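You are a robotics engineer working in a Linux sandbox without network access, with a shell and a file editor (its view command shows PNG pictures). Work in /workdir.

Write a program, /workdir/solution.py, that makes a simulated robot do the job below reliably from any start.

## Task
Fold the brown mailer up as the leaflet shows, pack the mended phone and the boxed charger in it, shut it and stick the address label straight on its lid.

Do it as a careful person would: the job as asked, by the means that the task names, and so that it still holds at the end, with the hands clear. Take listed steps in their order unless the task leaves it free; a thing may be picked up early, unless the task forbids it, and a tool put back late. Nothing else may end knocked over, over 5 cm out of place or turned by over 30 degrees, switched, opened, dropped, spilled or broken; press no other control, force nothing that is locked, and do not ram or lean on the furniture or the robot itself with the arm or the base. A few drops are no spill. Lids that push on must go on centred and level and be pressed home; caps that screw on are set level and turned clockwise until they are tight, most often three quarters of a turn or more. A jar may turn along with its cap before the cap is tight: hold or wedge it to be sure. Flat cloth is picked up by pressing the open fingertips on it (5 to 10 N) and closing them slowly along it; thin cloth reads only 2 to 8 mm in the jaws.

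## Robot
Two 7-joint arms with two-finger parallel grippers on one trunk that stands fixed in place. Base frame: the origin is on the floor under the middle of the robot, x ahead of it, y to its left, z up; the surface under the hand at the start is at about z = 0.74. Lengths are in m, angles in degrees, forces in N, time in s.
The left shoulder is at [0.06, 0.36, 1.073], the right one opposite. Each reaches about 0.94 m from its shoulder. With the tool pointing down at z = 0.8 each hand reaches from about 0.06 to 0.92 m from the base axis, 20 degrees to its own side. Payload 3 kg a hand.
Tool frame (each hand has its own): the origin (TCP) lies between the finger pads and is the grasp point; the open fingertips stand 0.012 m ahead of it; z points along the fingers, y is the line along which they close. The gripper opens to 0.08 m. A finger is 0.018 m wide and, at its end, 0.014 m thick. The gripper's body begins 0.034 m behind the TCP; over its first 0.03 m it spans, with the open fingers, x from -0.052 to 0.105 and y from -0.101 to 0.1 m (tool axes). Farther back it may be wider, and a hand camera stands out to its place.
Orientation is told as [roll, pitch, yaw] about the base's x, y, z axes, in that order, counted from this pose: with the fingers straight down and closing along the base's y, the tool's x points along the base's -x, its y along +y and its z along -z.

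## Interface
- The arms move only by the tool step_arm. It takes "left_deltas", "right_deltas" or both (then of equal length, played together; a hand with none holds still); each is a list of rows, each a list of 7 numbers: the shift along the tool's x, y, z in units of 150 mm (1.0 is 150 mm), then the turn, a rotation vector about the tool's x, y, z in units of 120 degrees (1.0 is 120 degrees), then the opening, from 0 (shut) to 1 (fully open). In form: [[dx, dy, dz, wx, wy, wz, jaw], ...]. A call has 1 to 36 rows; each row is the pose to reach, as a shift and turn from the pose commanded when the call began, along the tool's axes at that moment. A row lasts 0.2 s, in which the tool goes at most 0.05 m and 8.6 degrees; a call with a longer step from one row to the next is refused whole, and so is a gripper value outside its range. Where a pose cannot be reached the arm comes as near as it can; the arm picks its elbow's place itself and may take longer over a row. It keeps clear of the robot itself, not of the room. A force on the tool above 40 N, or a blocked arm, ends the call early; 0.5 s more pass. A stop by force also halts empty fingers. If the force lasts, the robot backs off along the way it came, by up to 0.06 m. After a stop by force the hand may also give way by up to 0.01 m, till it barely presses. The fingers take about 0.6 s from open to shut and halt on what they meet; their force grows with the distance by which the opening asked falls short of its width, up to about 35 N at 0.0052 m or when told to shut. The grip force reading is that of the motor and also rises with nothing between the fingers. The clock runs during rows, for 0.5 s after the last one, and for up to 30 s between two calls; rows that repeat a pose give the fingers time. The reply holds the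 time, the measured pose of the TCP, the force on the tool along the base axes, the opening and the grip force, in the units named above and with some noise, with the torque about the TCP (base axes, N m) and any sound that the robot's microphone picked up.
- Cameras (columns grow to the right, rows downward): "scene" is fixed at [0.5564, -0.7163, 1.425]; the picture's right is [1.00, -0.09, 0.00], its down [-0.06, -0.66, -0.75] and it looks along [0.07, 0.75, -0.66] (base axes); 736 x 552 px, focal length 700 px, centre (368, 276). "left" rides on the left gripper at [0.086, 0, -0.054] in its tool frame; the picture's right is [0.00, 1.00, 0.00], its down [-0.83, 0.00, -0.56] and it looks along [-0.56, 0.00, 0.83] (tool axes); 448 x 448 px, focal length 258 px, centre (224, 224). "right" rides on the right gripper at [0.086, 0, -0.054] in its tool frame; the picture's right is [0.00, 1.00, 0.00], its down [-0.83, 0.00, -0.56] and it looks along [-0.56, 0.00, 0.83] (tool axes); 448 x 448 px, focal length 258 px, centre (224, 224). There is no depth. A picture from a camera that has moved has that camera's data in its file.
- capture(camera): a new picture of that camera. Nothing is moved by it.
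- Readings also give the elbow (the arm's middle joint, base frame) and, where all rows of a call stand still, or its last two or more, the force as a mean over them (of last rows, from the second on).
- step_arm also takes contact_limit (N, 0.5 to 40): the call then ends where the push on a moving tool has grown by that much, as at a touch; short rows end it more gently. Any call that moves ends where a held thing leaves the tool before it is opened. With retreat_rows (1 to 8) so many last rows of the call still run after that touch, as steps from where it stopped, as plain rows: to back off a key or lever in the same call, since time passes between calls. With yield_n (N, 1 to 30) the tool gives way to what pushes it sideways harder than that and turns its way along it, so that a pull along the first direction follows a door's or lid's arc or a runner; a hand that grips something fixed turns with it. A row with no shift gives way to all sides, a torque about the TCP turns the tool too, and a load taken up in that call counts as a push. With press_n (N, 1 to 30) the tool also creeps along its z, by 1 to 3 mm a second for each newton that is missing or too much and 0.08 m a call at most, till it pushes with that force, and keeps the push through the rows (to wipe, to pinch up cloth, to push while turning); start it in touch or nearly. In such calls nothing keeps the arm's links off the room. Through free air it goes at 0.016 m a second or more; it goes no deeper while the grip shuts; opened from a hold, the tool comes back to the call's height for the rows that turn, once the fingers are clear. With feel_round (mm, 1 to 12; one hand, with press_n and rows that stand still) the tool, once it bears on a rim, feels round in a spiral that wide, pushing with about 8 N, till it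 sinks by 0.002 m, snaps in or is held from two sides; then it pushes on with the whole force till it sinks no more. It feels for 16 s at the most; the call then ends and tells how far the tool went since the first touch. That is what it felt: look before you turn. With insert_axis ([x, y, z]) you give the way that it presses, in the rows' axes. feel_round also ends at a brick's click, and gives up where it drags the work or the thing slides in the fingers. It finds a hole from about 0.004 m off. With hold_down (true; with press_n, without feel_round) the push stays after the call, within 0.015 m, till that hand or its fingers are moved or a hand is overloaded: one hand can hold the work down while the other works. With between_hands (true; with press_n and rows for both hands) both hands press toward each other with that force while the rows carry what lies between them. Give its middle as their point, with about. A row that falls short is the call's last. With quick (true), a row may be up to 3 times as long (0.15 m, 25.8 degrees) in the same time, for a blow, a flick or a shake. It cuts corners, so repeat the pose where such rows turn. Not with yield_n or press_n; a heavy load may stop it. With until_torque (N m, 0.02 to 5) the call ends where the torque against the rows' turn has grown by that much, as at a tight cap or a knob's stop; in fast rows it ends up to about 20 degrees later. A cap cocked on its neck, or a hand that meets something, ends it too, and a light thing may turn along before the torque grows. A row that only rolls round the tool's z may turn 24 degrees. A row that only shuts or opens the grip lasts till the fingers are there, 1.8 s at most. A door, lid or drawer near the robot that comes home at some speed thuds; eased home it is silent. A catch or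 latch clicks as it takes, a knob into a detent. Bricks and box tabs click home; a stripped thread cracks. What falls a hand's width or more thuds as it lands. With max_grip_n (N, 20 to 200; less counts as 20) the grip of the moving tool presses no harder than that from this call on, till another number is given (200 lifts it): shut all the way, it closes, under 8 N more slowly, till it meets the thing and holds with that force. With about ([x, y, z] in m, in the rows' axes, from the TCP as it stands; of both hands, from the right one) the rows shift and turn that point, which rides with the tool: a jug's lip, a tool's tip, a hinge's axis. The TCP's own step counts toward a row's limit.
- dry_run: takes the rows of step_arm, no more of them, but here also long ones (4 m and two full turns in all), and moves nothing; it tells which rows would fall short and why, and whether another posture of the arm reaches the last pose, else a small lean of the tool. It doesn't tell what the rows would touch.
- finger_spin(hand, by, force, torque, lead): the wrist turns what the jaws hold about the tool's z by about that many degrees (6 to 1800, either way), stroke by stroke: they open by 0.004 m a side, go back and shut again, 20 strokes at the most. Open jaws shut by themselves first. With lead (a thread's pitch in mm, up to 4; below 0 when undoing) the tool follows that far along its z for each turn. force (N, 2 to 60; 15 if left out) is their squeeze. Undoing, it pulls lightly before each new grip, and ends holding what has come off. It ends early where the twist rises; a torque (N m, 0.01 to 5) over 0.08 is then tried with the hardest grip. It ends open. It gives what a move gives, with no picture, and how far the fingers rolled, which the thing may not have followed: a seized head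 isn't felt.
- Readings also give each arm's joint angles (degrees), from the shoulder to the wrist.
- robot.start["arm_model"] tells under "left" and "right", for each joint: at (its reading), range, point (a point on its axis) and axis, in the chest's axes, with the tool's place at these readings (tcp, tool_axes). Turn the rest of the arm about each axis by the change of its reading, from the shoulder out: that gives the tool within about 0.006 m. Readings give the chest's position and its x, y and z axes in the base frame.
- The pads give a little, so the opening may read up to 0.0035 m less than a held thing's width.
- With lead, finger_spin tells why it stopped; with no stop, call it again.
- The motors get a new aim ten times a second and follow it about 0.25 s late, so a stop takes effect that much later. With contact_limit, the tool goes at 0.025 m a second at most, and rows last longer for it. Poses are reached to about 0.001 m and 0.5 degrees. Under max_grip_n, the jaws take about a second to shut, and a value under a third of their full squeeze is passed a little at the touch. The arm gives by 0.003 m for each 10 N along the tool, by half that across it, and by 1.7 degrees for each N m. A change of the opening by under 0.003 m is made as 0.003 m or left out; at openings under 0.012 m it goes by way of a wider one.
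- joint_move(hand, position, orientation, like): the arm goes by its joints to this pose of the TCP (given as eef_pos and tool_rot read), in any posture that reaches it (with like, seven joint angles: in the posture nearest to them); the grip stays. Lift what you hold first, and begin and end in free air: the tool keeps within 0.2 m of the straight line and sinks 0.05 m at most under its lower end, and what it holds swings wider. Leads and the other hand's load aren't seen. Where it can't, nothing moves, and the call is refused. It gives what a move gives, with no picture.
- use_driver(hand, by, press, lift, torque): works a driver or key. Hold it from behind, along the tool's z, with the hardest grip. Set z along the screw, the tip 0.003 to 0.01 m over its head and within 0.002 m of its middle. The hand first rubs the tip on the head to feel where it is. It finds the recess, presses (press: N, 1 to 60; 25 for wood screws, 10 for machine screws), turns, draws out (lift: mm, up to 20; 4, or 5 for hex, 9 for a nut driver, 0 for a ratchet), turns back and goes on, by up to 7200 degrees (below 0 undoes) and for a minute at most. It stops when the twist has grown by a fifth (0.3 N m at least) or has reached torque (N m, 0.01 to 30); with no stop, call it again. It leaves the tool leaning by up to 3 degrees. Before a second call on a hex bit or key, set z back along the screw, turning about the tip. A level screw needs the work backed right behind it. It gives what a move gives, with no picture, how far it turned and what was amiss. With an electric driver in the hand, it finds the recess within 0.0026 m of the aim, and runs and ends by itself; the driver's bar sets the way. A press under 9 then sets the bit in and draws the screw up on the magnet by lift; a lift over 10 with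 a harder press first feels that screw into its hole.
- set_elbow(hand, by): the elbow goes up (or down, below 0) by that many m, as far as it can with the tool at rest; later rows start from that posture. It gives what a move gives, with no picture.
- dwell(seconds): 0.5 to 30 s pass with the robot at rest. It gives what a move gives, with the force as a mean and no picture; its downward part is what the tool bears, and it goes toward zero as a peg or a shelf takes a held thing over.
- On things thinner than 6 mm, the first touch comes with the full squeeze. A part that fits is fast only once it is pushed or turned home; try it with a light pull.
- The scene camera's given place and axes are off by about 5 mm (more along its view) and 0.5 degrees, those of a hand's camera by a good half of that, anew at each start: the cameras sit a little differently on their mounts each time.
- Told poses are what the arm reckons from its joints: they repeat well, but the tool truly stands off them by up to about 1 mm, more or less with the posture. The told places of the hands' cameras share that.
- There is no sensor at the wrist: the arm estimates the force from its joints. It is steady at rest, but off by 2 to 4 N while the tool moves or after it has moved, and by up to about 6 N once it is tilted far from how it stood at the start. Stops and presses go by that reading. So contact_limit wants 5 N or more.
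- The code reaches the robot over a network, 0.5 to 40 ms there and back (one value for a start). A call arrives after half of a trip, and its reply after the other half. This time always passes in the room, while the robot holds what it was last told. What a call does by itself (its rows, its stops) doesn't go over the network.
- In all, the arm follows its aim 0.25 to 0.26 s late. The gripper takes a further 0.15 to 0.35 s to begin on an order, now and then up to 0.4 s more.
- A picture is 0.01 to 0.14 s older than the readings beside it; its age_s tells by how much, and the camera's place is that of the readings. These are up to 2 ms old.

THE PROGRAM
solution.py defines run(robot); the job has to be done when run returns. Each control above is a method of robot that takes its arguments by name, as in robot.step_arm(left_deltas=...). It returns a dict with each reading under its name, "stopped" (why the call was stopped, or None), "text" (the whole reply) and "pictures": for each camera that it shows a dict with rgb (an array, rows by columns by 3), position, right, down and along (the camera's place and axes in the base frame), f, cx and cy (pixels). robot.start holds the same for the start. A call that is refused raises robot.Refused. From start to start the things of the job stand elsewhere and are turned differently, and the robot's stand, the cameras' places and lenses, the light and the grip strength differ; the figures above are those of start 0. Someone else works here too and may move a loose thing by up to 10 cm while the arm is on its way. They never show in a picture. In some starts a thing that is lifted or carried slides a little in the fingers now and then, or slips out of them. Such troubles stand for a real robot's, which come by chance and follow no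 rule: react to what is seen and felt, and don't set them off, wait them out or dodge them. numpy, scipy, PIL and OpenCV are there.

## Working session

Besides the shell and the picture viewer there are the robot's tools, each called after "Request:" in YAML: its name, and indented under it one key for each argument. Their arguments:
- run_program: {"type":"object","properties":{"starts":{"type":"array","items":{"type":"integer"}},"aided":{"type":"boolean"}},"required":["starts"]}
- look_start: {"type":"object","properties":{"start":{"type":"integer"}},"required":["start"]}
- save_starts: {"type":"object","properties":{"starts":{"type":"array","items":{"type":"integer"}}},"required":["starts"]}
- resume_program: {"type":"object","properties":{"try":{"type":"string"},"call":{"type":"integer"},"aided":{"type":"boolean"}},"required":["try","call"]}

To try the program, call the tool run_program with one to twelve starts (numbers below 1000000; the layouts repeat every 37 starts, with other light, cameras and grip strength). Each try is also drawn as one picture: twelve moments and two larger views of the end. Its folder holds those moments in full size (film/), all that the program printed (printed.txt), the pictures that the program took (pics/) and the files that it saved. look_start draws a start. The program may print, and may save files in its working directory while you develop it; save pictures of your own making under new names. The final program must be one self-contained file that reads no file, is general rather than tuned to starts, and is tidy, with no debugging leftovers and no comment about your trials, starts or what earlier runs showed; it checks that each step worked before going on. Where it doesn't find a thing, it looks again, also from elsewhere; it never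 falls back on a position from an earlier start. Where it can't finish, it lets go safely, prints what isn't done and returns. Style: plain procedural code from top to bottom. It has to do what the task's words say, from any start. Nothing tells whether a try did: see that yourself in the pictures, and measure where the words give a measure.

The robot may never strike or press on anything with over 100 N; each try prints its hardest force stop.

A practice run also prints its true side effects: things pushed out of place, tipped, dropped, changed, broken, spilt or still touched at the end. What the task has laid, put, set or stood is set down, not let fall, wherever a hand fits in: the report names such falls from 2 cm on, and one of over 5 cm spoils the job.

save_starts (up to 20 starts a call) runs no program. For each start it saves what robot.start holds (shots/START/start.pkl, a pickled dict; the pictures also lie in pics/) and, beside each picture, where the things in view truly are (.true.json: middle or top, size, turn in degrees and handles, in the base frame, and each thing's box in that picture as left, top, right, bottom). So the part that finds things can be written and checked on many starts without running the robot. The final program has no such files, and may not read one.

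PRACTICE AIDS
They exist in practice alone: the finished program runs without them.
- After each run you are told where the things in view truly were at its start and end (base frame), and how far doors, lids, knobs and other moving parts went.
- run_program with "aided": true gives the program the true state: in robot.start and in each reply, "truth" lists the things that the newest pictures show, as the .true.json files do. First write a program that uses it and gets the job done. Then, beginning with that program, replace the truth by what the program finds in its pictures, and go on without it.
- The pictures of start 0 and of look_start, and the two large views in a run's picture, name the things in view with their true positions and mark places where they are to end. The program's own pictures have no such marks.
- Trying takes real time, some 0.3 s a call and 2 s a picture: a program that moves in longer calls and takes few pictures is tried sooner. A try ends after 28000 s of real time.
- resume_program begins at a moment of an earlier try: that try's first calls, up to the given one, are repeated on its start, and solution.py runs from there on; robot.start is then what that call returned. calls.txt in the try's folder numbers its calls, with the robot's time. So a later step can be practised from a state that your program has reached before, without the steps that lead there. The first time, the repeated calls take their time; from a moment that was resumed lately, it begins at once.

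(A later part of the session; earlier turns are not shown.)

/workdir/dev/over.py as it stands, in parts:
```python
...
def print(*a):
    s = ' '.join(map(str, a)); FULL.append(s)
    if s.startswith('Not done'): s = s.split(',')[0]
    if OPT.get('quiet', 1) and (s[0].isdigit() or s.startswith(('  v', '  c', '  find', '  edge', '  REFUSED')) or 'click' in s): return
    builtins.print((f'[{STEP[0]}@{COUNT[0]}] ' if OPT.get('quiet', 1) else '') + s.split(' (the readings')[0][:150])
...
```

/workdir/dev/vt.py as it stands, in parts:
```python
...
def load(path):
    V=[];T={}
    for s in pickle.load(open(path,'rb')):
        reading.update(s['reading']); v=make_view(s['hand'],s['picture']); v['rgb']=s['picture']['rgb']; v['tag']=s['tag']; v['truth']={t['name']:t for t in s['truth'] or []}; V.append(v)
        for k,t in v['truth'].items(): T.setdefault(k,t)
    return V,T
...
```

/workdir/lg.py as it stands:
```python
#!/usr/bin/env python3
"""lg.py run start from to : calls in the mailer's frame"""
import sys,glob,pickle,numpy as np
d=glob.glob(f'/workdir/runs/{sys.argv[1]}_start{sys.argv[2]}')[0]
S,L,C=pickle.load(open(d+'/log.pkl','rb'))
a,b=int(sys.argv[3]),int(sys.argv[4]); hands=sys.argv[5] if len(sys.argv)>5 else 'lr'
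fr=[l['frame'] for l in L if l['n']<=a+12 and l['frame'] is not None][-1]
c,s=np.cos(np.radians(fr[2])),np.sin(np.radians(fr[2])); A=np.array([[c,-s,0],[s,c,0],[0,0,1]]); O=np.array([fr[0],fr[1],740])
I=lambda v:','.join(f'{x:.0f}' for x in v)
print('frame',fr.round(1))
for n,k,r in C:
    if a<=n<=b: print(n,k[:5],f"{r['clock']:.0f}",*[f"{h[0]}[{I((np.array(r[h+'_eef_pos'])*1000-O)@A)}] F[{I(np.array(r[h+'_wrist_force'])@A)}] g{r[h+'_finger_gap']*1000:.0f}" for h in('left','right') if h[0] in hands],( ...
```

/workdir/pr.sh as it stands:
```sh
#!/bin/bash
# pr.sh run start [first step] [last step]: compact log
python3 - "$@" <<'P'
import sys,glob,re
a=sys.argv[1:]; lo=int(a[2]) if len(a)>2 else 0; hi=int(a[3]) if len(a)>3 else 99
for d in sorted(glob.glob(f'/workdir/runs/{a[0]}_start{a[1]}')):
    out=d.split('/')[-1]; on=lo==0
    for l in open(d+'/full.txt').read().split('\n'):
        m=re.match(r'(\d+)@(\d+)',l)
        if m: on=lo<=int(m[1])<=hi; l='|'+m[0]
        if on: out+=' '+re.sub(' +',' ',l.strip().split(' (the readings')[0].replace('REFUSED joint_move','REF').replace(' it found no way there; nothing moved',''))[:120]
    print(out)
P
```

```bash
cd /workdir; for s in 13 17 15; do ./pr.sh 068 $s 6 12 | cut -c1-420; done; ./lg.py 068 13 300 314; ./lg.py 068 15 320 328; python3 - <<'P'
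import pickle,glob,numpy as np
for d in sorted(glob.glob('runs/06[678]_*')):
    S,L,C=pickle.load(open(d+'/log.pkl','rb'))
    if 13 not in S: continue
    T={}
    for l in L:
        if l['step']==11: T.update({t['name']:t.get('now') for t in l['truth'] or []})
    n=[n for n,k,r in C if 'click' in r['text']][0]
    print(d[5:].replace('_start','/'),*[round(T['brown mailer '+k]) for k in('front wall','right front ear','back wall','right outer wall','right wall top','right inner wall')],n-S[12][0],end=' | ')
P
```

```text
068_start13 |6@144 c ERR[ 1.7 0.9 -0.3] v ERR[ 2.5 0.8 -0. ] fwa=93 lfea=-39 rfea=-39 |7@161 c ERR[3. 0.5 0.5] fwa=84 v ERR[2. 0.5 0. ] rfea=94 |8@181 c ERR[ 2.8 -0.8 0.4] v ERR[2.6 0.3 0.4] lfea=94 |9@201 c ERR[2.5 1.2 0.4] c ERR[ 2.9 1. -0.2] bwa=45 v ERR[ 2.5 -1. -0.3] |10@231 c ERR[ 3.3 0.3 -0.6] bwa=49 v ERR[ 1.7 1. -0. ] rwto=12 riwa=92 |11@259 c ERR[ 3. 1.6 -0.4] v ERR[ 2.9 -1.1 0.4] rowa=47 |12@284 c ERR[ 3.7
068_start17 |6@157 v fwa=93 lfea=-38 rfea=-38 |7@174 c ERR[-0.2 1.3 -0. ] fwa=84 v rfea=94 |8@194 v lfea=94 |9@214 c bwa=44 |10@244 c ERR[ 1.6 0.6 -1.1] bwa=50 v ERR[-0.2 1.5 0. ] rwto=12 riwa=92 |11@272 c ERR[ 1.6 2.2 -0.7] v rowa=48 |12@297 c ERR[ 2.7 1.9 -0.4] c ERR[ 0.5 3.4 -0. ] fwa=89 bwa=93 STOP@326 l tcp[-132,17,61] F[0,1,1] q[-28,37,51,135,-110,34,114] STOP@326 r tcp[81,-10,52] F[-3,-1,1] q[-43,64,70,130,-81
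068_start15 |6@148 v fwa=93 lfea=-38 rfea=-38 |7@165 c ERR[-0.5 1.4 -0.4] fwa=84 v rfea=94 |8@185 c ERR[ 1.4 -0.4 0.3] v lfea=94 |9@205 c bwa=50 v rbea=84 |10@235 v ERR[ 0. 1.5 -0.6] rwto=12 riwa=93 |11@263 c ERR[ 0. 2. -0.5] v rowa=47 |12@288 c ERR[ 0.9 2.2 -0.6] c ERR[ 1.6 2.3 -1.1] fwa=88 bwa=93 STOP@328 l tcp[-132,17,60] F[-1,-1,4] q[-54,48,63,140,-120,38,99] STOP@328 r tcp[88,-10,30] F[-0,1,3] q[-24,60,61,121,-7
frame [508.3 -14.9 270.1]
300 step_ 534 l[-134,58,88] F[1,1,1] g80 r[139,-13,292] F[1,0,0] g80 
301 step_ 538 l[-133,58,74] F[-1,-0,1] g80 r[139,-13,292] F[1,0,0] g80 stopped in row 21 (left hand):
302 step_ 542 l[-133,12,61] F[-1,1,15] g80 r[139,-13,292] F[1,0,0] g80 
303 step_ 544 l[-133,12,60] F[0,1,17] g80 r[139,-13,292] F[1,0,0] g80 
305 joint 546 l[-133,12,60] F[0,1,18] g80 r[136,-13,160] F[0,-0,2] g80 
306 step_ 548 l[-133,12,60] F[-0,1,18] g80 r[136,-12,95] F[-0,0,-0] g80 
307 step_ 551 l[-133,12,60] F[-1,-1,21] g80 r[67,-12,78] F[4,-1,0] g80 
308 step_ 554 l[-133,12,59] F[-1,2,18] g80 r[78,-12,55] F[-7,1,14] g30 
309 step_ 556 l[-134,12,60] F[-0,-0,9] g80 r[78,-12,54] F[-8,1,10] g29 
310 step_ 558 l[-133,14,60] F[0,-4,9] g80 r[79,-11,53] F[-6,2,8] g29 
311 step_ 560 l[-133,14,60] F[0,-5,9] g80 r[79,-11,52] F[-6,2,8] g29 
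312 step_ 562 l[-134,15,60] F[2,-3,10] g80 r[78,-11,52] F[-16,3,25] g26 
313 step_ 565 l[-134,16,61] F[-1,-1,9] g80 r[80,-10,54] F[2,1,1] g22 
314 step_ 566 l[-134,17,61] F[-2,-2,4] g80 r[82,-10,50] F[2,-1,2] g18 stopped in row 1 (right hand):
frame [493.1  71.5 265.3]
320 step_ 588 l[-132,16,60] F[1,-2,9] g80 r[87,-10,30] F[0,1,18] g12 
321 step_ 590 l[-132,16,60] F[-2,-2,9] g80 r[88,-10,30] F[1,0,9] g9 
322 step_ 592 l[-132,16,60] F[-2,-2,8] g80 r[87,-10,29] F[2,0,19] g11 
323 step_ 594 l[-132,16,60] F[-2,-2,8] g80 r[87,-10,29] F[5,-1,29] g11 
324 step_ 596 l[-132,16,60] F[-2,-3,9] g80 r[88,-10,30] F[-1,1,4] g13 
325 step_ 598 l[-132,17,60] F[-1,-4,9] g80 r[87,-10,30] F[-2,1,4] g13 
326 step_ 600 l[-132,17,60] F[-1,-4,9] g80 r[88,-10,30] F[-1,2,12] g11 
327 step_ 602 l[-132,17,60] F[-1,-3,9] g80 r[87,-10,29] F[2,0,19] g11 
328 step_ 603 l[-132,17,60] F[-1,-1,4] g80 r[88,-10,30] F[-0,1,3] g9 stopped in row 1 (right hand):
066/1 85 93 48 47 12 92 41 | 066/11 84 94 48 46 9 92 41 | 066/19 85 94 48 47 12 92 44 | 066/25 83 94 48 48 12 92 41 | 066/33 84 93 49 47 9 92 38 | 066/34 84 95 48 47 9 92 39 | 066/5 85 93 48 47 12 92 40 | 066/6 84 93 48 47 10 93 41 | 066/7 84 94 48 48 12 92 42 | 067/0 84 94 48 47 12 92 39 | 067/1 85 93 48 47 10 93 41 | 067/10 84 94 49 48 12 92 41 | 067/12 84 94 48 46 9 92 39 | 067/16 83 94 48 47 10 92 41 | 067/19 84 94 49 48 12 92 33 | 067/2 84 93 49 47 12 92 41 | 067/3 84 94 48 46 9 92 41 | 067/34 84 93 48 47 12 92 41 | 067/8 84 94 48 46 10 92 33 | 067/9 84 94 48 47 12 92 49 | 068/13 84 94 48 47 12 91 86 | 068/14 84 95 48 47 12 92 42 | 068/15 84 94 49 47 12 92 88 | 068/17 84 94 48 48 12 90 86 | 068/18 84 93 48 47 10 92 41 | 068/19 86 94 48 47 12 92 38 | 068/20 84 93 48 47 12 92 41 | 068/21 85 95 48 48 12 90 41 | 068/23 84 94 48 47 12 92 90 | 068/24 84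 93 48 47 12 92 41 | 068/26 85 94 48 47 12 92 39 | 068/4 84 96 48 48 12 92 37 | 
```

```bash
cd /workdir && ls && wc -l src/*.py && ls runs | tail -20
```

```text
__pycache__
dev
ed.py
lg.py
mk.py
mk.sh
mont.py
pics
pr.sh
runs
shots
solution.py
src
start0
view
  123 src/a_base.py
  134 src/b_motion.py
  163 src/c_vision.py
  245 src/d_find.py
  214 src/e_look.py
  303 src/f_fold.py
  193 src/g_lid.py
   68 src/h_run.py
 1443 total
067_start16
067_start19
067_start2
067_start3
067_start34
067_start4
067_start8
067_start9
068_start13
068_start14
068_start15
068_start17
068_start18
068_start19
068_start20
068_start21
068_start23
068_start24
068_start26
068_start4
```

```bash
cd /workdir && cat src/a_base.py src/b_motion.py
```

```text
"""Fold the mailer, pack the phone and the charger, shut the lid and stick the label on it.

Lengths are in mm and angles in degrees. The mailer's frame has its origin on the table under the
middle of the base, X along the base to the right, Y towards the lid and Z up.
"""
import itertools
import re

import cv2
import numpy as np
from scipy.spatial.transform import Rotation

LEFT, RIGHT = -1, 1
NAME = {LEFT: 'left', RIGHT: 'right'}
DOWN = np.diag([-1., 1., -1.])
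STAY = (None, None, None)
TABLE = 740.

robot = None
reading = {}    # the newest readings
aim = {}        # hand: place, rotation and opening that it was last told
mount = {}      # hand: shift and turn by which its camera sits off the told place
frame = {}      # origin and axes of the mailer
bend = {}       # panel: angle at its crease
locked = set()  # panels that can no longer move
unsure = set()  # panels that have been handled since they were last measured
places_of = {}  # name of a thing: its pose where it was last seen
room = {}       # the free space on the table, and the pose in which the mailer is folded
pinch = {}      # how the label sits in the fingers


class Trouble(Exception):
    """A step did not work."""


# ---------------------------------------------------------------- geometry

def vec(*values):
    return np.array(values, float)


def sin(degrees):
    return np.sin(np.radians(degrees))


def cos(degrees):
    return np.cos(np.radians(degrees))


def wrap(degrees, period=360):
    return (degrees + period / 2) % period - period / 2


def turn(axis, degrees):
    return cv2.Rodrigues(vec(*axis) * np.radians(degrees))[0]


def spin(degrees):
    return turn((0, 0, 1), degrees)


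def block(*spans):
    return vec(*itertools.product(*spans))


def patch(xs, ys, z=0, step=12):
    """Points spread over a level rectangle."""
    return block(*[np.linspace(*span, 2 + int(abs(span[1] - span[0]) / step)) for span in (xs, ys)], [z])


def border(width, length, z=0, step=12):
    points = patch((-width / 2, width / 2), (-length / 2, length / 2), z, step)
    return points[(abs(points[:, 0]) == width / 2) | (abs(points[:, 1]) == length / 2)]


def placed(points, pose):
    """Points of a thing in the base frame, the thing standing on the table at (x, y, yaw)."""
    return np.asarray(points, float) @ spin(pose[2]).T + vec(pose[0], pose[1], TABLE)


def set_frame(pose):
    frame.update(pose=vec(*pose), origin=vec(pose[0], pose[1], TABLE), axes=spin(pose[2]))


def world(point):
    return frame['origin'] + frame['axes'] @ np.asarray(point, float)


def local(point):
    return (point - frame['origin']) @ frame['axes']


def both_halves(half):
    return half + [(-x, y) for x, y in half[::-1]]


# panel: the panel that it hangs on, and its outline, which ends with the crease
PANELS = {'base': (None, both_halves([(-91, 51.5), (-91, -51.5)])),
          'front wall': ('base', both_halves([(-87.5, -51.5), (-87.5, -109.5)])),
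          'back wall': ('base', both_halves([(87.5, 51.5), (87.5, 109.4)])),
          'lid': ('back wall', both_halves([(79.5, 109.4), (79.5, 209.1)])),
          'tuck': ('lid', both_halves([(74.5, 209.1), (74.5, 239), (68.6, 253), (54.5, 259)]))}
for half in NAME:
    for panel, parent, outline in (
            ('front ear', 'front wall', [(87.5, -107), (110, -106), (135, -90), (135, -54), (87.5, -54)]),
            ('back ear', 'back wall', [(87.5, 54), (135, 54), (135, 90), (110, 106), (87.5, 107)]),
            ('outer wall', 'base', [(91, -52), (149, -52), (149, 52), (91, 52)]),
            ('wall top', ('outer wall', half), [(149, -48), (155.6, -48), (155.6, 48), (149, 48)]),
            ('inner wall', ('wall top', half), [(155.6, -48), (211.5, -45.5), (211.5, 45.5), (155.6, 48)]),
            ('wing', 'lid', [(79.5, 111), (100, 120), (117, 138), (128, 153), (128, 183), (79.5, 202)])):
        PANELS[panel, half] = parent, [(half * x, y) for x, y in outline[::half]]


def mailer_solids(angles):
    """Corners of each panel, 3 mm thick, in the mailer's frame."""
    motions, solids = {None: (np.eye(3), np.zeros(3))}, []
    for panel, (parent, outline) in PANELS.items():
        rotation, shift = motions[parent]
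        pivot, axis = vec(*outline[0], 1.5), vec(*outline[0], 0) - vec(*outline[-1], 0)
        fold = turn(axis / np.linalg.norm(axis), angles.get(panel, 0))
        rotation, shift = motions[panel] = rotation @ fold, shift + rotation @ (pivot - fold @ pivot)
        solids.append(vec(*[(x, y, z) for z in (0, 3) for x, y in outline]) @ rotation.T + shift)
    return solids


# ---------------------------------------------------------------- moving the hands

def measured(hand):
    rotation = Rotation.from_euler('xyz', reading[NAME[hand] + '_tool_rot'], degrees=True).as_matrix() @ DOWN
    return vec(*reading[NAME[hand] + '_eef_pos']) * 1000, rotation


def gap(hand):
    return reading[NAME[hand] + '_finger_gap'] * 1000


def check(condition, complaint):
    if not condition:
        raise Trouble(complaint)


def rows_along(hand, way, step, swing):
    """Poses from the present aim through the waypoints (place, rotation, opening; None keeps one)."""
    place, rotation, opening = aim[hand]
    rows = []
    for point in way:
        to, to_rotation, opening = [old if new is None else new for old, new in zip((place, rotation, opening), point)]
        axis = Rotation.from_matrix(rotation.T @ to_rotation).as_rotvec(degrees=True)
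        count = max(1, int(np.ceil(max(np.linalg.norm(to - place) / step, np.linalg.norm(axis) / swing) - 1e-6)))
        rows += [(place + share * (to - place), rotation @ turn(axis, share), opening) for share in np.arange(1, count + 1) / count]
        place, rotation = to, to_rotation
    return rows


def go(hand, *way, step=40., swing=8., exact=True, **options):
    """Move a hand through waypoints. Tells whether a touch that was asked for ended the move."""
    rows, pressing = rows_along(hand, way, step, swing), 'press_n' in options
    while rows:
        place, rotation, _ = aim[hand]
        batch, rows = rows[:36], rows[36:]
        deltas = [np.r_[rotation.T @ (to - place) / 150, Rotation.from_matrix(rotation.T @ to_rotation).as_rotvec(degrees=True) / 120,
                        np.clip(opening / 80, 0, 1)].tolist() for to, to_rotation, opening in batch]
        reading.update(robot.step_arm(**{NAME[hand] + '_deltas': deltas}, **options))
        stopped = reading['stopped'] or ('a pose is out of reach' if exact and 'out of reach' in reading['text'] else '')
        aim[hand] = (*measured(hand), batch[-1][2]) if stopped or pressing else batch[-1]
        released = re.search(r'row (\d+).*held thing left', stopped)
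        if released:
            rows = [] if pressing else rows_along(hand, batch[int(released[1]) - 1:] + rows, step, swing)
        elif stopped:
            check('as much as was asked' in stopped, stopped)
            return True
    return False


def at(side, point, camera, lean=(0, 0), finger=(0, 0), opening=0, back=0):
    """Hand pose that puts a point of the fingertips at a point of the mailer's frame.

    All is told for the right side and mirrored for the left. camera: bearing of the hand's camera;
    lean: how far the wrist leans from upright, and its bearing; finger: the tip's point (tool x, y);
    back: how far the hand is drawn back along its fingers.
    """
    mirror = np.diag([side, 1., 1.])
    rotation = turn((-sin(lean[1]), cos(lean[1]), 0), lean[0]) @ spin(camera - 180) @ DOWN
    place = vec(*point) - rotation @ vec(*finger, 12 + back)
    return world(mirror @ place), frame['axes'] @ mirror @ rotation @ np.diag([1., side, 1.]), opening


def raised(pose, by):
    return pose[0] + vec(0, 0, by), pose[1], pose[2]


def jaws(hand, opening):
    go(hand, (None, None, opening), STAY)


def let_go(hand, opening=40):
    jaws(hand, opening)
    go(hand, raised(aim[hand], 50))


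def touch_down(hand, depth, limit=6):
    """Lower the hand slowly till it meets something, and tell how far it went."""
    start = aim[hand][0][2]
    check(go(hand, raised(aim[hand], -depth), step=.8, contact_limit=limit), 'the hand met nothing')
    return start - aim[hand][0][2]


def downward(hand, pull=0):
    """Down, or that many degrees from it towards the robot, in the axes of a tool."""
    return (aim[hand][1].T @ vec(-sin(pull), 0, -cos(pull))).tolist()


def hold_down(hand, newtons, pull=0):
    go(hand, *[STAY] * 5, press_n=newtons, hold_down=True, insert_axis=downward(hand, pull))


def outward(hand, bearing):
    """A bearing of the base frame as a hand sees it: 0 is to its own side, -90 is towards the robot."""
    return wrap(hand * bearing + 90)


def cross(hand, place, rotation):
    """Swing the arm to a pose in free air, its elbow out and away from the other arm. Tells whether it could."""
    camera = outward(hand, np.degrees(np.arctan2(rotation[1, 0], rotation[0, 0])))
    posture = [-70, 55, 75, 140, -80, 60, float(np.clip(-35 - camera, -200, 110))]
    angles = Rotation.from_matrix(rotation @ DOWN).as_euler('xyz', degrees=True)
    try:
        reading.update(robot.joint_move(hand=NAME[hand], position=(place / 1000).tolist(), orientation=angles.tolist(), like=posture))
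    except robot.Refused:
        return False
    aim[hand] = (*measured(hand), aim[hand][2])
    check(not reading['stopped'], reading['stopped'])
    return True


def rise(hand, height):
    if aim[hand][0][2] < TABLE + height - 15:
        go(hand, *[raised(aim[hand], by) for by in (4, 12, TABLE + height - aim[hand][0][2])], exact=False)
        aim[hand] = (*measured(hand), aim[hand][2])


def nearer_hand():
    return LEFT if frame['pose'][1] > 0 else RIGHT


def innermost_first():
    return sorted(NAME, key=lambda hand: -hand * aim[hand][0][1])


def travel(hand, pose, height=160):
    """Rise, cross over at a safe height above the table, and sink to the pose."""
    rise(hand, height)
    drop = max(0, TABLE + height - pose[0][2])
    above = raised(pose, drop)
    if cross(hand, *above[:2]) and not drop and abs(aim[hand][2] - pose[2]) < 1:
        return
    go(hand, above, STAY, *[raised(pose, by) for by in (30, 16, 7, 2) if by < drop], pose)
```

```bash
cd /workdir && cat src/g_lid.py src/h_run.py
```

```text
# ---------------------------------------------------------------- the lid

def on_lid(angle, along, out=0, x=0):
    """Point that far along the lid from its crease and that far off its inner face. The angle is 0 upright, 90 shut."""
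    return vec(x, 52.4 - along * sin(angle) - out * cos(angle), 59.5 + along * cos(angle) - out * sin(angle))


def grip_flap(side, holding):
    """Slide the fingers over a flap and shut them. holding(opening, back) is the hand's pose."""
    travel(side, holding(36, 35), 240)
    go(side, holding(36, 0), step=10)
    jaws(side, 0)
    check(gap(side) > 1, 'the flap is not in the fingers')


def roll_wing(side):
    def holding(angle, opening=0, back=0):
        return at(side, on_lid(bend['lid'], 63, 32 * sin(angle), 79.5 + 32 * cos(angle)), -angle, (25, -angle), opening=opening, back=back)
    start = bend.get(('wing', side), 0)
    grip_flap(side, lambda *fingers: holding(start, *fingers))
    go(side, *[holding(a) for a in np.linspace(start, 112, 15)], *[STAY] * 10)
    go(side, *[holding(a) for a in range(104, 59, -8)])
    jaws(side, 24)
    go(side, holding(64, 24, 50))


def squeeze_wing(side):
    """Slide the open fingers over the wing's crease from the side and shut them on wing and lid."""
    def astride(x, opening):
        return at(side, on_lid(bend['lid'], 59, opening / 3 - .5, x), 0, (70, 0), opening=opening)
    travel(side, astride(130, 36), 240)
    go(side, astride(64, 36), astride(64, 24), STAY, STAY, astride(53, 22), *[astride(53, opening) for opening in (16, 11, 7, 5)], *[STAY] * 8, step=7)
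    go(side, *[astride(53, opening) for opening in (12, 22, 32, 32)], astride(125, 32), step=10)


def fold_wing(side):
    """Fold a wing flat on the lid, so that it springs back to square."""
    pin_wall_top(-side)
    unsure.add(('wing', side))
    if bend.get(('wing', side), 0) < 50:
        roll_wing(side)
    squeeze_wing(side)
    verify({('wing', side): 95}, 10, 240)


def swing_lid(far, rest, *pin_place):
    """Take the lid by its tuck flap to (angle of the lid, lean of the flap), and let go of it where it will rest."""
    side, start = nearer_hand(), (bend['lid'], bend['lid'] + bend.get('tuck', 0))
    def holding(lid, lean, opening=0, back=0):
        return at(side, on_lid(lid, 99.7, x=25) + 26 * vec(0, -sin(lean), cos(lean)), 0, (lean, -90), opening=opening, back=back)
    pin_wall_top(-side, *pin_place)
    grip_flap(side, lambda *fingers: holding(*start, *fingers))
    unsure.update(('lid', 'tuck'))
    go(side, *[holding(*angles) for angles in np.linspace(start, far, 22)], *[STAY] * 14)
    go(side, *[holding(*angles) for angles in np.linspace(far, rest, 8)])
    jaws(side, 36)
    go(side, holding(*rest, 36, 50))


def bend_lid_back():
    """Crease the tuck flap, and with that bend the lid back out of the way."""
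    swing_lid((-106, 20), (-62, 10))
    verify({'lid': -62, 'tuck': 70}, 16, 240)


def stand_lid_up():
    swing_lid((18, 73), (4, 68), -44, 25)
    verify({'lid': 3, 'tuck': 66}, 14, 240)


def shut_lid():
    """Draw the lid forward, clamp the tuck flap under it, steer that behind the front wall and press the lid home."""
    def on_top(angle):
        return on_lid(angle, np.interp(angle, (0, 52), (84, 68)), -1.5, 40)
    def holding(angle, lean=0, opening=80):
        return at(RIGHT, on_top(angle), 0, (lean, -90), (0, -opening / 2), opening)
    def clamp(angle, tuck):
        span = on_top(angle) - on_lid(angle, 99.7 + 30 * cos(tuck) + 1.5 * sin(tuck), 30 * sin(tuck) - 1.5 * cos(tuck), 40)
        return holding(angle, np.degrees(np.arctan2(span[2], span[1])), np.linalg.norm(span))
    pin(LEFT, at(LEFT, (92.5, 0, 61), 0, (40, 0), opening=60), 18)
    unsure.update(('lid', 'tuck'))
    start = min(bend['lid'], 52) - 7
    travel(RIGHT, holding(start), 240)
    go(RIGHT, *[holding(a) for a in np.linspace(start, 52, 16)])
    go(RIGHT, *[clamp(52, tuck) for tuck in range(55, 121, 5)], *[STAY] * 3)
    go(RIGHT, *[clamp(a, 120) for a in range(54, 65, 2)], *[holding(*p) for p in np.linspace((65, 28, 33), (70, 16, 34), 5)], STAY, STAY)
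    go(RIGHT, *[holding(*p) for p in np.linspace((70, 16, 34), (73, 8, 80), 8)])
    go(RIGHT, *[holding(a, 8) for a in (75, 77, 80, 83, 86, 87, 88, 89, 90, 91)], *[STAY] * 25)
    go(RIGHT, raised(aim[RIGHT], 60), step=10)
    bend['tuck'] = 90
    verify({'lid': 90}, 4, 200)


# ---------------------------------------------------------------- the label

def holding_label(pose, y, z, tilt, opening=0):
    """The right hand's pose with its lower fingertip at a point of the middle line of a label that lies at that pose."""
    square = spin(pose[2]) @ turn((1, 0, 0), tilt) @ spin(-180) @ DOWN
    rotation = square @ turn((0, 1, 0), pinch.get('slant', 0))
    return placed((0, y, z), pose) - square @ pinch.get('shift', vec(0, 0, 0)) - rotation @ vec(0, opening / 2, 12), rotation, opening


def label_on_feeder():
    middle = placed((0, 10, 75), places_of['label'])
    point_camera(RIGHT, middle + vec(0, -25, 210), middle, -90)
    return find([look(RIGHT)], LABEL, places_of['label'], (40, 40))


def take_label(pose):
    """Lift the label's free end with one finger, pinch it and peel the label off the feeder."""
    def fingertip(y, z, share=1):
        return holding_label(pose, y, z, tilt, share * 20 / sin(tilt))
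    pinch.clear()
    for tilt in (30, 21, 15):
        if cross(RIGHT, *fingertip(-52, 115)[:2]):
            break
    else:
        raise Trouble('the label is out of reach')
    touch = 12 * sin(tilt) - 37
    go(RIGHT, fingertip(-52, 115), STAY, fingertip(-46, 100), fingertip(-46, 72), fingertip(-46, 63), STAY, step=12)
    go(RIGHT, fingertip(touch, 63), fingertip(touch + 2, 70), *[fingertip(-28, 76, share) for share in np.linspace(1, .3, 12)], step=3)
    pinch.update(slant=0, shift=vec(0, 0, 0))
    jaws(RIGHT, 0)
    go(RIGHT, fingertip(-8, 125, 0), fingertip(10, 150, 0), step=4)


def measure_pinch():
    """Show the label, which stands straight out of the fingers, to the left camera and note how it sits in them."""
    travel(RIGHT, at(RIGHT, (10, -15, 153), 90, (50, 0)), 200)
    view, (place, rotation) = look(LEFT), measured(RIGHT)
    def outlines(values):
        corners = block((-29, 29), [0], (-14, 62)) + (values[0], 0, values[1])
        return [[project(view, place + 12 * rotation[:, 2] + corners @ (rotation @ turn((0, 1, 0), values[2])).T)]]
    guesses = block((-8, 0, 8), (0, 8), (-12, 0, 12))
    values, found = max((fit([view], BRIGHT, outlines, guess, (5, 5, 8)) for guess in guesses), key=lambda result: result[1])
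    check(found > .5, 'the label is not in the fingers')
    pinch.update(slant=-values[2], shift=vec(values[0], 0, values[1]))


def lay_label():
    """Lay the label on the lid from its far end on, hold it there and draw the fingers out."""
    def holding(laid, opening=0, by=(0, 0, 0)):
        point = vec(0, 36 - laid - (62 - laid) * sin(55), 62 + (62 - laid) * cos(55)) + by
        return holding_label(vec(*world((22 + point[0], 0, 0))[:2], frame['pose'][2]), *point[1:], 55, opening)
    def pressing(back):
        return at(LEFT, (-22, 26, 72), 50, (38, 40), (9, 0), back=back)
    travel(RIGHT, holding(0, 0, (0, 2, 24)), 170)
    confirm(LEFT)
    go(RIGHT, holding(0, 0, (0, 2, 24)), holding(0, 0, (0, 2, 14)), step=8)
    go(RIGHT, holding(0, 0, (0, 1, 3)), holding(5), holding(38), step=2)
    travel(LEFT, pressing(60), 190)
    go(LEFT, pressing(0), STAY, step=12)
    touch_down(LEFT, 22, 6)
    hold_down(LEFT, 10)
    go(RIGHT, holding(38, 8, (0, -2, -1)), STAY, STAY)
    go(RIGHT, holding(38, 8, (0, -14, -2)), holding(38, 8, (0, -37, -2)), step=2)
    go(RIGHT, holding(38, 8, (60, -45, 80)))


def label_on_lid():
    """The label's place and turn in the mailer's frame, or None."""
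    inspect(190)
    pose = find([look(hand) for hand in NAME], STUCK_LABEL, frame['pose'], (56, 56))
    return None if pose is None else vec(*local(placed((0, 0, 0), pose))[:2], wrap(pose[2] - frame['pose'][2], 180))


def stick_label():
    if pinch and label_on_lid() is not None:
        return
    pose = label_on_feeder()
    if pose is not None:
        take_label(pose)
    elif not pinch:
        locate(LABEL)
        raise Trouble('the feeder has moved')
    measure_pinch()
    lay_label()
    check(label_on_lid() is not None, 'the label is not on the lid')


def press_label():
    overlook(LEFT)
    travel(RIGHT, at(RIGHT, (22, 28, 76), 0))
    for y in (28, 9, -10, -28):
        go(RIGHT, at(RIGHT, (22, y, 78), 0), at(RIGHT, (22, y, 70), 0), step=8)
        touch_down(RIGHT, 20, 6)
        go(RIGHT, *[STAY] * 5, press_n=10)
        go(RIGHT, raised(aim[RIGHT], 20), step=8)
        aim[RIGHT] = (*measured(RIGHT), 0)
    pose = label_on_lid()
    check(pose is not None and np.all(abs(pose - (22, 0, 0)) < (20, 10, 6)), 'the label does not lie straight on the lid')


# ---------------------------------------------------------------- the job

def withdraw():
    """Set down or let go of whatever the hands hold, and lift them gently off the work."""
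    for hand in (RIGHT, LEFT):
        aim[hand] = (*measured(hand), aim[hand][2])
        try:
            if aim[hand][2] == 0 and gap(hand) > 40:
                go(hand, raised(aim[hand], TABLE + 18 - aim[hand][0][2]), step=5, contact_limit=5)
            if aim[hand][2] < gap(hand) - 1 and not pinch:
                jaws(hand, min(80, gap(hand) + (7 if gap(hand) > 40 else 15)))
            go(hand, raised(aim[hand], 45), step=4, exact=False)
            rise(hand, 200)
        except Trouble as trouble:
            print(f'The {NAME[hand]} hand did not come clear: {trouble}')


def achieve(what, step, *arguments):
    """Do a step, and do it again from a fresh look if it goes wrong."""
    for attempt in range(6):
        try:
            if attempt and room:
                inspect(240)
            return step(*arguments)
        except Trouble as trouble:
            print(f'Could not {what}: {trouble}')
            withdraw()
    raise Trouble(what)


def run(the_robot):
    global robot
    robot = the_robot
    reading.update(robot.start)
    for hand in NAME:
        aim[hand] = (*measured(hand), min(80, gap(hand)))
    steps = [('find the things', survey),
             ('make room', clear_the_way, 10),
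             ('fold the first back ear', fold_first_ear),
             ('slide the mailer to its place', slide_mailer),
             ('fold the second back ear', fold_second_ear),
             ('lift the front wall', kink_front_wall),
             ('fold the front wall', fold_front_wall),
             ('fold the right front ear', fold_front_ear, RIGHT),
             ('fold the left front ear', fold_front_ear, LEFT),
             ('raise the back wall', raise_back_wall)]
    for side in (RIGHT, LEFT):
        steps += [(f'fold the {NAME[side]} inner wall', fold_inner_wall, side),
                  (f'raise the {NAME[side]} outer wall', raise_outer_wall, side),
                  (f'lock the {NAME[side]} side', lock_side, side)]
    steps += [('fold the left wing', fold_wing, LEFT),
              ('fold the right wing', fold_wing, RIGHT),
              ('crease the tuck flap', bend_lid_back),
              ('pack the charger', pack, CHARGER, -90, 3, 66),
              ('pack the phone', pack, PHONE, 0, 22, 56),
              ('stand the lid up', stand_lid_up),
              ('shut the lid', shut_lid),
              ('stick the label on', stick_label),
              ('press the label down', press_label)]
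    for index, step in enumerate(steps):
        try:
            achieve(*step)
        except Trouble:
            print('Not done:', ', '.join(what for what, *_ in steps[index:]))
            return
    print('The mailer is folded, packed, shut and labelled.')
```

```bash
cd /workdir && cat src/f_fold.py
```

```text
# ---------------------------------------------------------------- folding the tray

def pin(hand, pose, newtons=22, pull=0):
    """Press the fingertips on the mailer and keep them there."""
    travel(hand, raised(pose, 6))
    touch_down(hand, 14, 8)
    hold_down(hand, newtons, pull)
    bend.pop('base', None)
    confirm(-hand)


def pin_side(hand, side, x=128, lean=15):
    pin(hand, at(side, (x, 0, 3), 0, (lean, 0), (9, 0), 72))


def pin_wall_top(side, y=-30, lean=20):
    pin(side, at(side, (88, y, 62), -90, (lean, -90), (9, 46.5), 80), 22)


def feel_table(hand, pusher, out):
    """Bring a fingertip down just short of the table, and tell that height."""
    travel(hand, pusher(out, 8))
    floor = 8.6 - touch_down(hand, 14)
    check(abs(floor) < 3.5, 'something lies beside the mailer')
    go(hand, pusher(out, floor + 3))
    return floor


def kink(hand, pusher, length, floor, bite=3):
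    """Break the crease of a flat panel by the friction of a fingertip on its free edge.

    pusher(out, z) is the hand's pose with the fingertip that far out from the crease and at that height.
    """
    go(hand, pusher(length + 8, floor + 3), step=12)
    go(hand, pusher(length + 6, floor), step=2)
    go(hand, pusher(length - bite, floor), step=1.5)
    go(hand, *[pusher((length - bite) * cos(a), floor + (length - bite) * sin(a)) for a in range(6, 61, 6)])
    go(hand, pusher(length + 12, length * .8), pusher(length + 12, floor + 14), step=15)


def stand_up(hand, panel, pusher, length, run_up=9):
    floor = feel_table(hand, pusher, length + run_up)
    unsure.add(panel)
    if bend.get(panel, 0) < 18:
        kink(hand, pusher, length, floor)
    go(hand, pusher(length + 8, floor + 4),
       *[pusher(length * cos(a) + 1.5 * sin(a), floor + max(4, length * sin(a) - 14)) for a in range(18, 91, 6)], step=15)


def fold_back_ear(hand, side, camera=-90):
    """Fold a back ear flat, so that it springs back to upright."""
    def pusher(out, z):
        return at(side, (87.5 + out, 73, z), camera, finger=(0, -13 * sin(camera)))
    pin_side(-hand, -side)
    stand_up(hand, ('back ear', side), pusher, 47.5)
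    go(hand, *[pusher(37 * cos(a), 3 + 37 * sin(a)) for a in range(110, 151, 10)], pusher(-45.5, 14), pusher(-47.5, 6))
    go(hand, pusher(-37, 30), pusher(-12, 60), pusher(12, 70))
    verify({('back ear', side): 88}, 14)


def fold_first_ear():
    clear_the_way()
    hand, room['handle'], camera = plan_first_ear()
    fold_back_ear(hand, room['handle'], camera)


def fold_second_ear():
    fold_back_ear(-room['handle'], -room['handle'])


def slide_mailer():
    """Drag the mailer by its upright ear to where it is to be folded."""
    for _ in range(4):
        start = frame['pose']
        if np.linalg.norm(start[:2] - room['goal'][:2]) < 5 and abs(wrap(start[2] - room['goal'][2])) < 2.5:
            return
        clear_the_way()
        poses = [pose for pose in slide_poses(start, room['goal']) if abs(pose[2] - start[2]) < 115]
        hand = LEFT if np.mean([placed((room['handle'] * 87.5, 76, 0), pose)[1] for pose in poses]) > 0 else RIGHT
        camera = min((-90, 90), key=lambda camera: abs(outward(hand, (start[2] + poses[-1][2]) / 2 + camera) + 15))
        overlook(-hand)
        travel(hand, at(room['handle'], (87.5, 76, 16), camera, opening=40))
        jaws(hand, 0)
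        check(gap(hand) > 1, 'the ear is not in the fingers')
        way = []
        for pose in poses:
            set_frame(pose)
            way.append(at(room['handle'], (87.5, 76, 18), camera))
        go(hand, *way, raised(way[-1], -2), step=20, swing=6)
        let_go(hand, 30)
        inspect()
    raise Trouble('the mailer does not slide to its place')


def before_front_wall(out, z):
    return at(RIGHT, (30, -51.5 - out, z), 0, finger=(0, -13))


def kink_front_wall():
    pin(LEFT, at(LEFT, (38, 55, 3), 0, (22, 0), (9, 0), 80), 22, 10)
    unsure.add('front wall')
    kink(RIGHT, before_front_wall, 58, feel_table(RIGHT, before_front_wall, 67), bite=6)
    verify({'front wall': 35}, 20)


def fold_front_wall():
    """Press the front wall over as far as it goes, so that it springs back to upright."""
    def on_wall(angle, radius, drop=0):
        return before_front_wall(radius * cos(angle) + 1.5 * sin(angle), 1.5 + radius * sin(angle) - 1.5 * cos(angle) - drop)
    if bend['front wall'] > 89:
        return
    pin(LEFT, at(LEFT, (44, 120, 3), 0, (22, 0), (9, 0), 80), 18, 10)
    unsure.update(('front wall', ('front ear', LEFT), ('front ear', RIGHT)))
    travel(RIGHT, on_wall(18, 70, 12))
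    go(RIGHT, *[on_wall(a, 56, 10) for a in range(25, 91, 5)], *[on_wall(a, 53, (a - 95) / 15) for a in range(95, 141, 5)])
    level = aim[RIGHT][0][2]
    go(RIGHT, *[raised(on_wall(a, 53), level - on_wall(a, 53)[0][2]) for a in np.linspace(140, 160, 14)], *[STAY] * 20,
       press_n=25, hold_down=True)
    go(RIGHT, *[on_wall(a, 50) for a in range(140, 59, -10)])
    bend.update({('front ear', side): -38 for side in NAME})
    verify({'front wall': 94}, 14)


def fold_front_ear(side):
    """Sweep a front ear round and squeeze it against the front wall, while the other hand grips that wall."""
    def finger_at(x, y, opening=80, z=27):
        return at(side, (x, y, z), 0, finger=(0, -opening / 2 - 6.5), opening=opening)
    def around(angle):
        return finger_at(87.5 + 35 * cos(angle), -56 + 35 * sin(angle), np.interp(angle, (-40, 20), (10, 56)), np.interp(angle, (-45, 20), (21, 27)))
    travel(-side, at(-side, (58, -55, 38), 0, (12, -30), opening=50))
    jaws(-side, 0)
    check(gap(-side) > 1, 'the front wall is not in the fingers')
    hold_down(-side, 20)
    bend['front wall'] = 84
    confirm(side)
    unsure.add(('front ear', side))
    travel(side, around(-85))
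    go(side, *[around(a) for a in range(-75, 116, 10)], *[finger_at(73, -24, opening) for opening in (48, 40, 30, 30)])
    go(side, *[finger_at(x, opening - 52.5, opening) for x, opening in ((68, 26), (63, 21), (59, 16), (57, 12), (56, 8), *[(56, 6)] * 4)])
    go(side, *[finger_at(56, opening - 56, opening) for opening in (14, 24, 36, 50, 60, 60)], raised(finger_at(56, 4, 60), 60))
    let_go(-side)
    verify({('front ear', side): 96}, 18)


def on_back_ear(side, angle, above=0):
    """A hand's pose with its inner fingertip on the slanted edge of a back ear, the back wall at that angle."""
    point = vec(87.5, 51.5, 1.5 + above) + turn((1, 0, 0), angle) @ vec(0, 45.6, 37)
    return at(side, point, -90, (np.interp(angle, (0, 90), (12, 28)), -90), (9, 46.5), 80)


def bear_on_back_ear(side, angle):
    travel(side, on_back_ear(side, angle, 14))
    touch_down(side, 28, 5)


def swing_back_wall(side, start, end, newtons):
    """Lead the back wall round by the friction of the fingertip that bears on its ear."""
    above = aim[side][0][2] - on_back_ear(side, start)[0][2]
    go(side, *[on_back_ear(side, a, above) for a in np.linspace(start, end, 16)], press_n=newtons, hold_down=True, insert_axis=downward(side))


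def raise_back_wall():
    """Lift the back wall by one ear, till the other hand can bear on the other ear and bring the wall upright."""
    side, start = nearer_hand(), bend.get('back wall', 0)
    def holding(angle, opening=0):
        return at(side, vec(87.5, 51.5, 1.5) + turn((1, 0, 0), angle) @ vec(0, 35, 33), 90, (angle - 18, -90), opening=opening)
    pin_side(-side, -side, 140, 22)
    travel(side, holding(start, 40))
    jaws(side, 0)
    check(gap(side) > 1, 'the ear is not in the fingers')
    unsure.add('back wall')
    go(side, *[holding(a) for a in np.linspace(start, 54, 12)], *[STAY] * 15)
    bear_on_back_ear(-side, 54)
    hold_down(-side, 18)
    let_go(side, 24)
    watch(side)
    bend['back wall'] = 50
    check(measure_mailer([look(side)]), 'the mailer is not seen')
    swing_back_wall(-side, bend['back wall'], 97, 16)
    hold_down(-side, 18)
    reading.update(robot.dwell(seconds=10))
    swing_back_wall(-side, 95, 56, 8)
    go(-side, raised(aim[-side], 25), step=5)
    verify({'back wall': 50}, 10, 200)


def beside_box(side, x, z, lean=0):
    """Pose that pushes a side panel inward. The left hand leans forward, clear of the lid, which is upright by then."""
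    if side == RIGHT:
        return at(side, (x, 0, z), 0, (lean, 0), (-9, 0), 70)
    forward = np.interp(z, (8, 28), (11, 20))
    return at(side, (x, -41, z), 0, (np.hypot(lean, forward), np.degrees(np.arctan2(-forward, lean))), (-9, 13))


def pin_opposite(side):
    if side == RIGHT:
        pin_side(LEFT, LEFT)
    else:
        pin_wall_top(RIGHT)


def fold_inner_wall(side):
    """Fold an inner wall flat on its outer wall, so that it springs back to upright."""
    def pusher(out, z, lean=0):
        return beside_box(side, 155.6 + out, z, lean)
    pin_opposite(side)
    stand_up(side, ('inner wall', side), pusher, 56)
    go(side, *[pusher(42 * cos(a), 3 + 42 * sin(a), (a - 90) / 3.5) for a in range(100, 161, 10)], pusher(-35.6, 18, 21))
    go(side, raised(aim[side], -10), step=1, contact_limit=8)
    hold_down(side, 20)
    hold_down(side, 30)
    reading.update(robot.dwell(seconds=3))
    bend['wall top', side] = 10
    verify({('inner wall', side): 95}, 22)


def raise_outer_wall(side):
    def pusher(out, z):
        return beside_box(side, 91 + out, z)
    pin_opposite(side)
    stand_up(side, ('outer wall', side), pusher, 66, run_up=48)
    go(side, *[STAY] * 8)
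    go(side, pusher(59, 40), pusher(84, 40), step=10)
    verify({('outer wall', side): 50}, 20)


def ease_back_wall(by):
    """Let the back wall lean back, by drawing the hand that bears on its ear back that far."""
    goal = local(aim[LEFT][0])[1] + by
    for _ in range(4):
        short = goal - local(aim[LEFT][0])[1]
        if abs(short) > .7:
            go(LEFT, (aim[LEFT][0] + frame['axes'] @ vec(0, short, .8 * short), None, None), *[STAY] * 4,
               step=1, press_n=9, hold_down=True, insert_axis=downward(LEFT))


def roll_side(side, y=-12):
    """Stand the outer wall up with one finger and turn the inner wall down over the ears with the other."""
    def clamp(x, z, lean, opening):
        return at(side, (x, y, z), -90, (lean, 0), (0, -opening / 2), opening)
    def on_inner(angle, height):
        crease = vec(np.interp(angle, (235, 270), (90, 84.5)), np.interp(angle, (235, 270), (66, 62)))
        span = vec(93, height) - crease - 35 * vec(cos(angle), sin(angle)) - 1.5 * vec(sin(angle), -cos(angle))
        return clamp(93, height, np.degrees(np.arctan2(-span[1], span[0])), np.hypot(*span))
    travel(side, clamp(162, 62, 35, 80))
    go(side, clamp(140, 28, 35, 80), clamp(120, 36, 35, 80), clamp(93, 45, 35, 80), step=8)
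    go(side, *[clamp(93, 45, 35, opening) for opening in (70, 60, 52, 52)], *[on_inner(*p) for p in np.linspace((185, 45), (230, 35), 10)])
    if side == RIGHT:
        hold_down(LEFT, 9)
        ease_back_wall(3.4)
    go(side, *[on_inner(*p) for p in np.linspace((230, 35), (268, 27), 9)], at(side, (88, y, 27), -90, opening=7), STAY)
    jaws(side, 11)
    go(side, raised(aim[side], -7))


def press_tab_home(side):
    """Squeeze the double wall and bear down on it till its tab clicks into the slot.

    The first side passes the back wall only within a few degrees, so that wall is shifted between the tries.
    """
    for by in (1.5, -3, 1.5, 0):
        for opening, newtons in ((11, 12), (11, 20), (0, 10), (10, 20), (10, 30)):
            go(side, *[(None, None, opening)] * 8, press_n=newtons, hold_down=True)
            if 'click' in reading['text']:
                return True
        go(side, *[(None, None, 12)] * 6, press_n=3)
        if side == RIGHT:
            ease_back_wall(by)
    return False


def square_front_wall():
    """Set the front wall just short of upright, where its ears let the side walls pass."""
    pin_side(LEFT, LEFT)
    travel(RIGHT, at(RIGHT, (50, -53.3, 38), 0, (12, -10), opening=40))
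    jaws(RIGHT, 0)
    let_go(RIGHT)
    bend['front wall'] = 88
    watch(RIGHT)


def lock_side(side):
    if side == RIGHT:
        square_front_wall()
        bear_on_back_ear(LEFT, bend['back wall'])
        swing_back_wall(LEFT, bend['back wall'], 95, 15)
        hold_down(LEFT, 18)
        bend['back wall'] = 92
        confirm(RIGHT)
    else:
        pin_wall_top(RIGHT)
    unsure.update({'back wall', ('outer wall', side), ('wall top', side), ('inner wall', side)} - locked)
    roll_side(side)
    clicked = press_tab_home(side)
    let_go(side, 30)
    check(clicked, 'the tab did not click')
    fixed = {'front wall': 89, 'back wall': 89, **{(panel, side): 90 for panel in ('front ear', 'back ear', 'outer wall', 'wall top', 'inner wall')}}
    bend.update(fixed, lid=bend.get('lid', 0))
    locked.update(fixed)
    unsure.clear()
    inspect()
```

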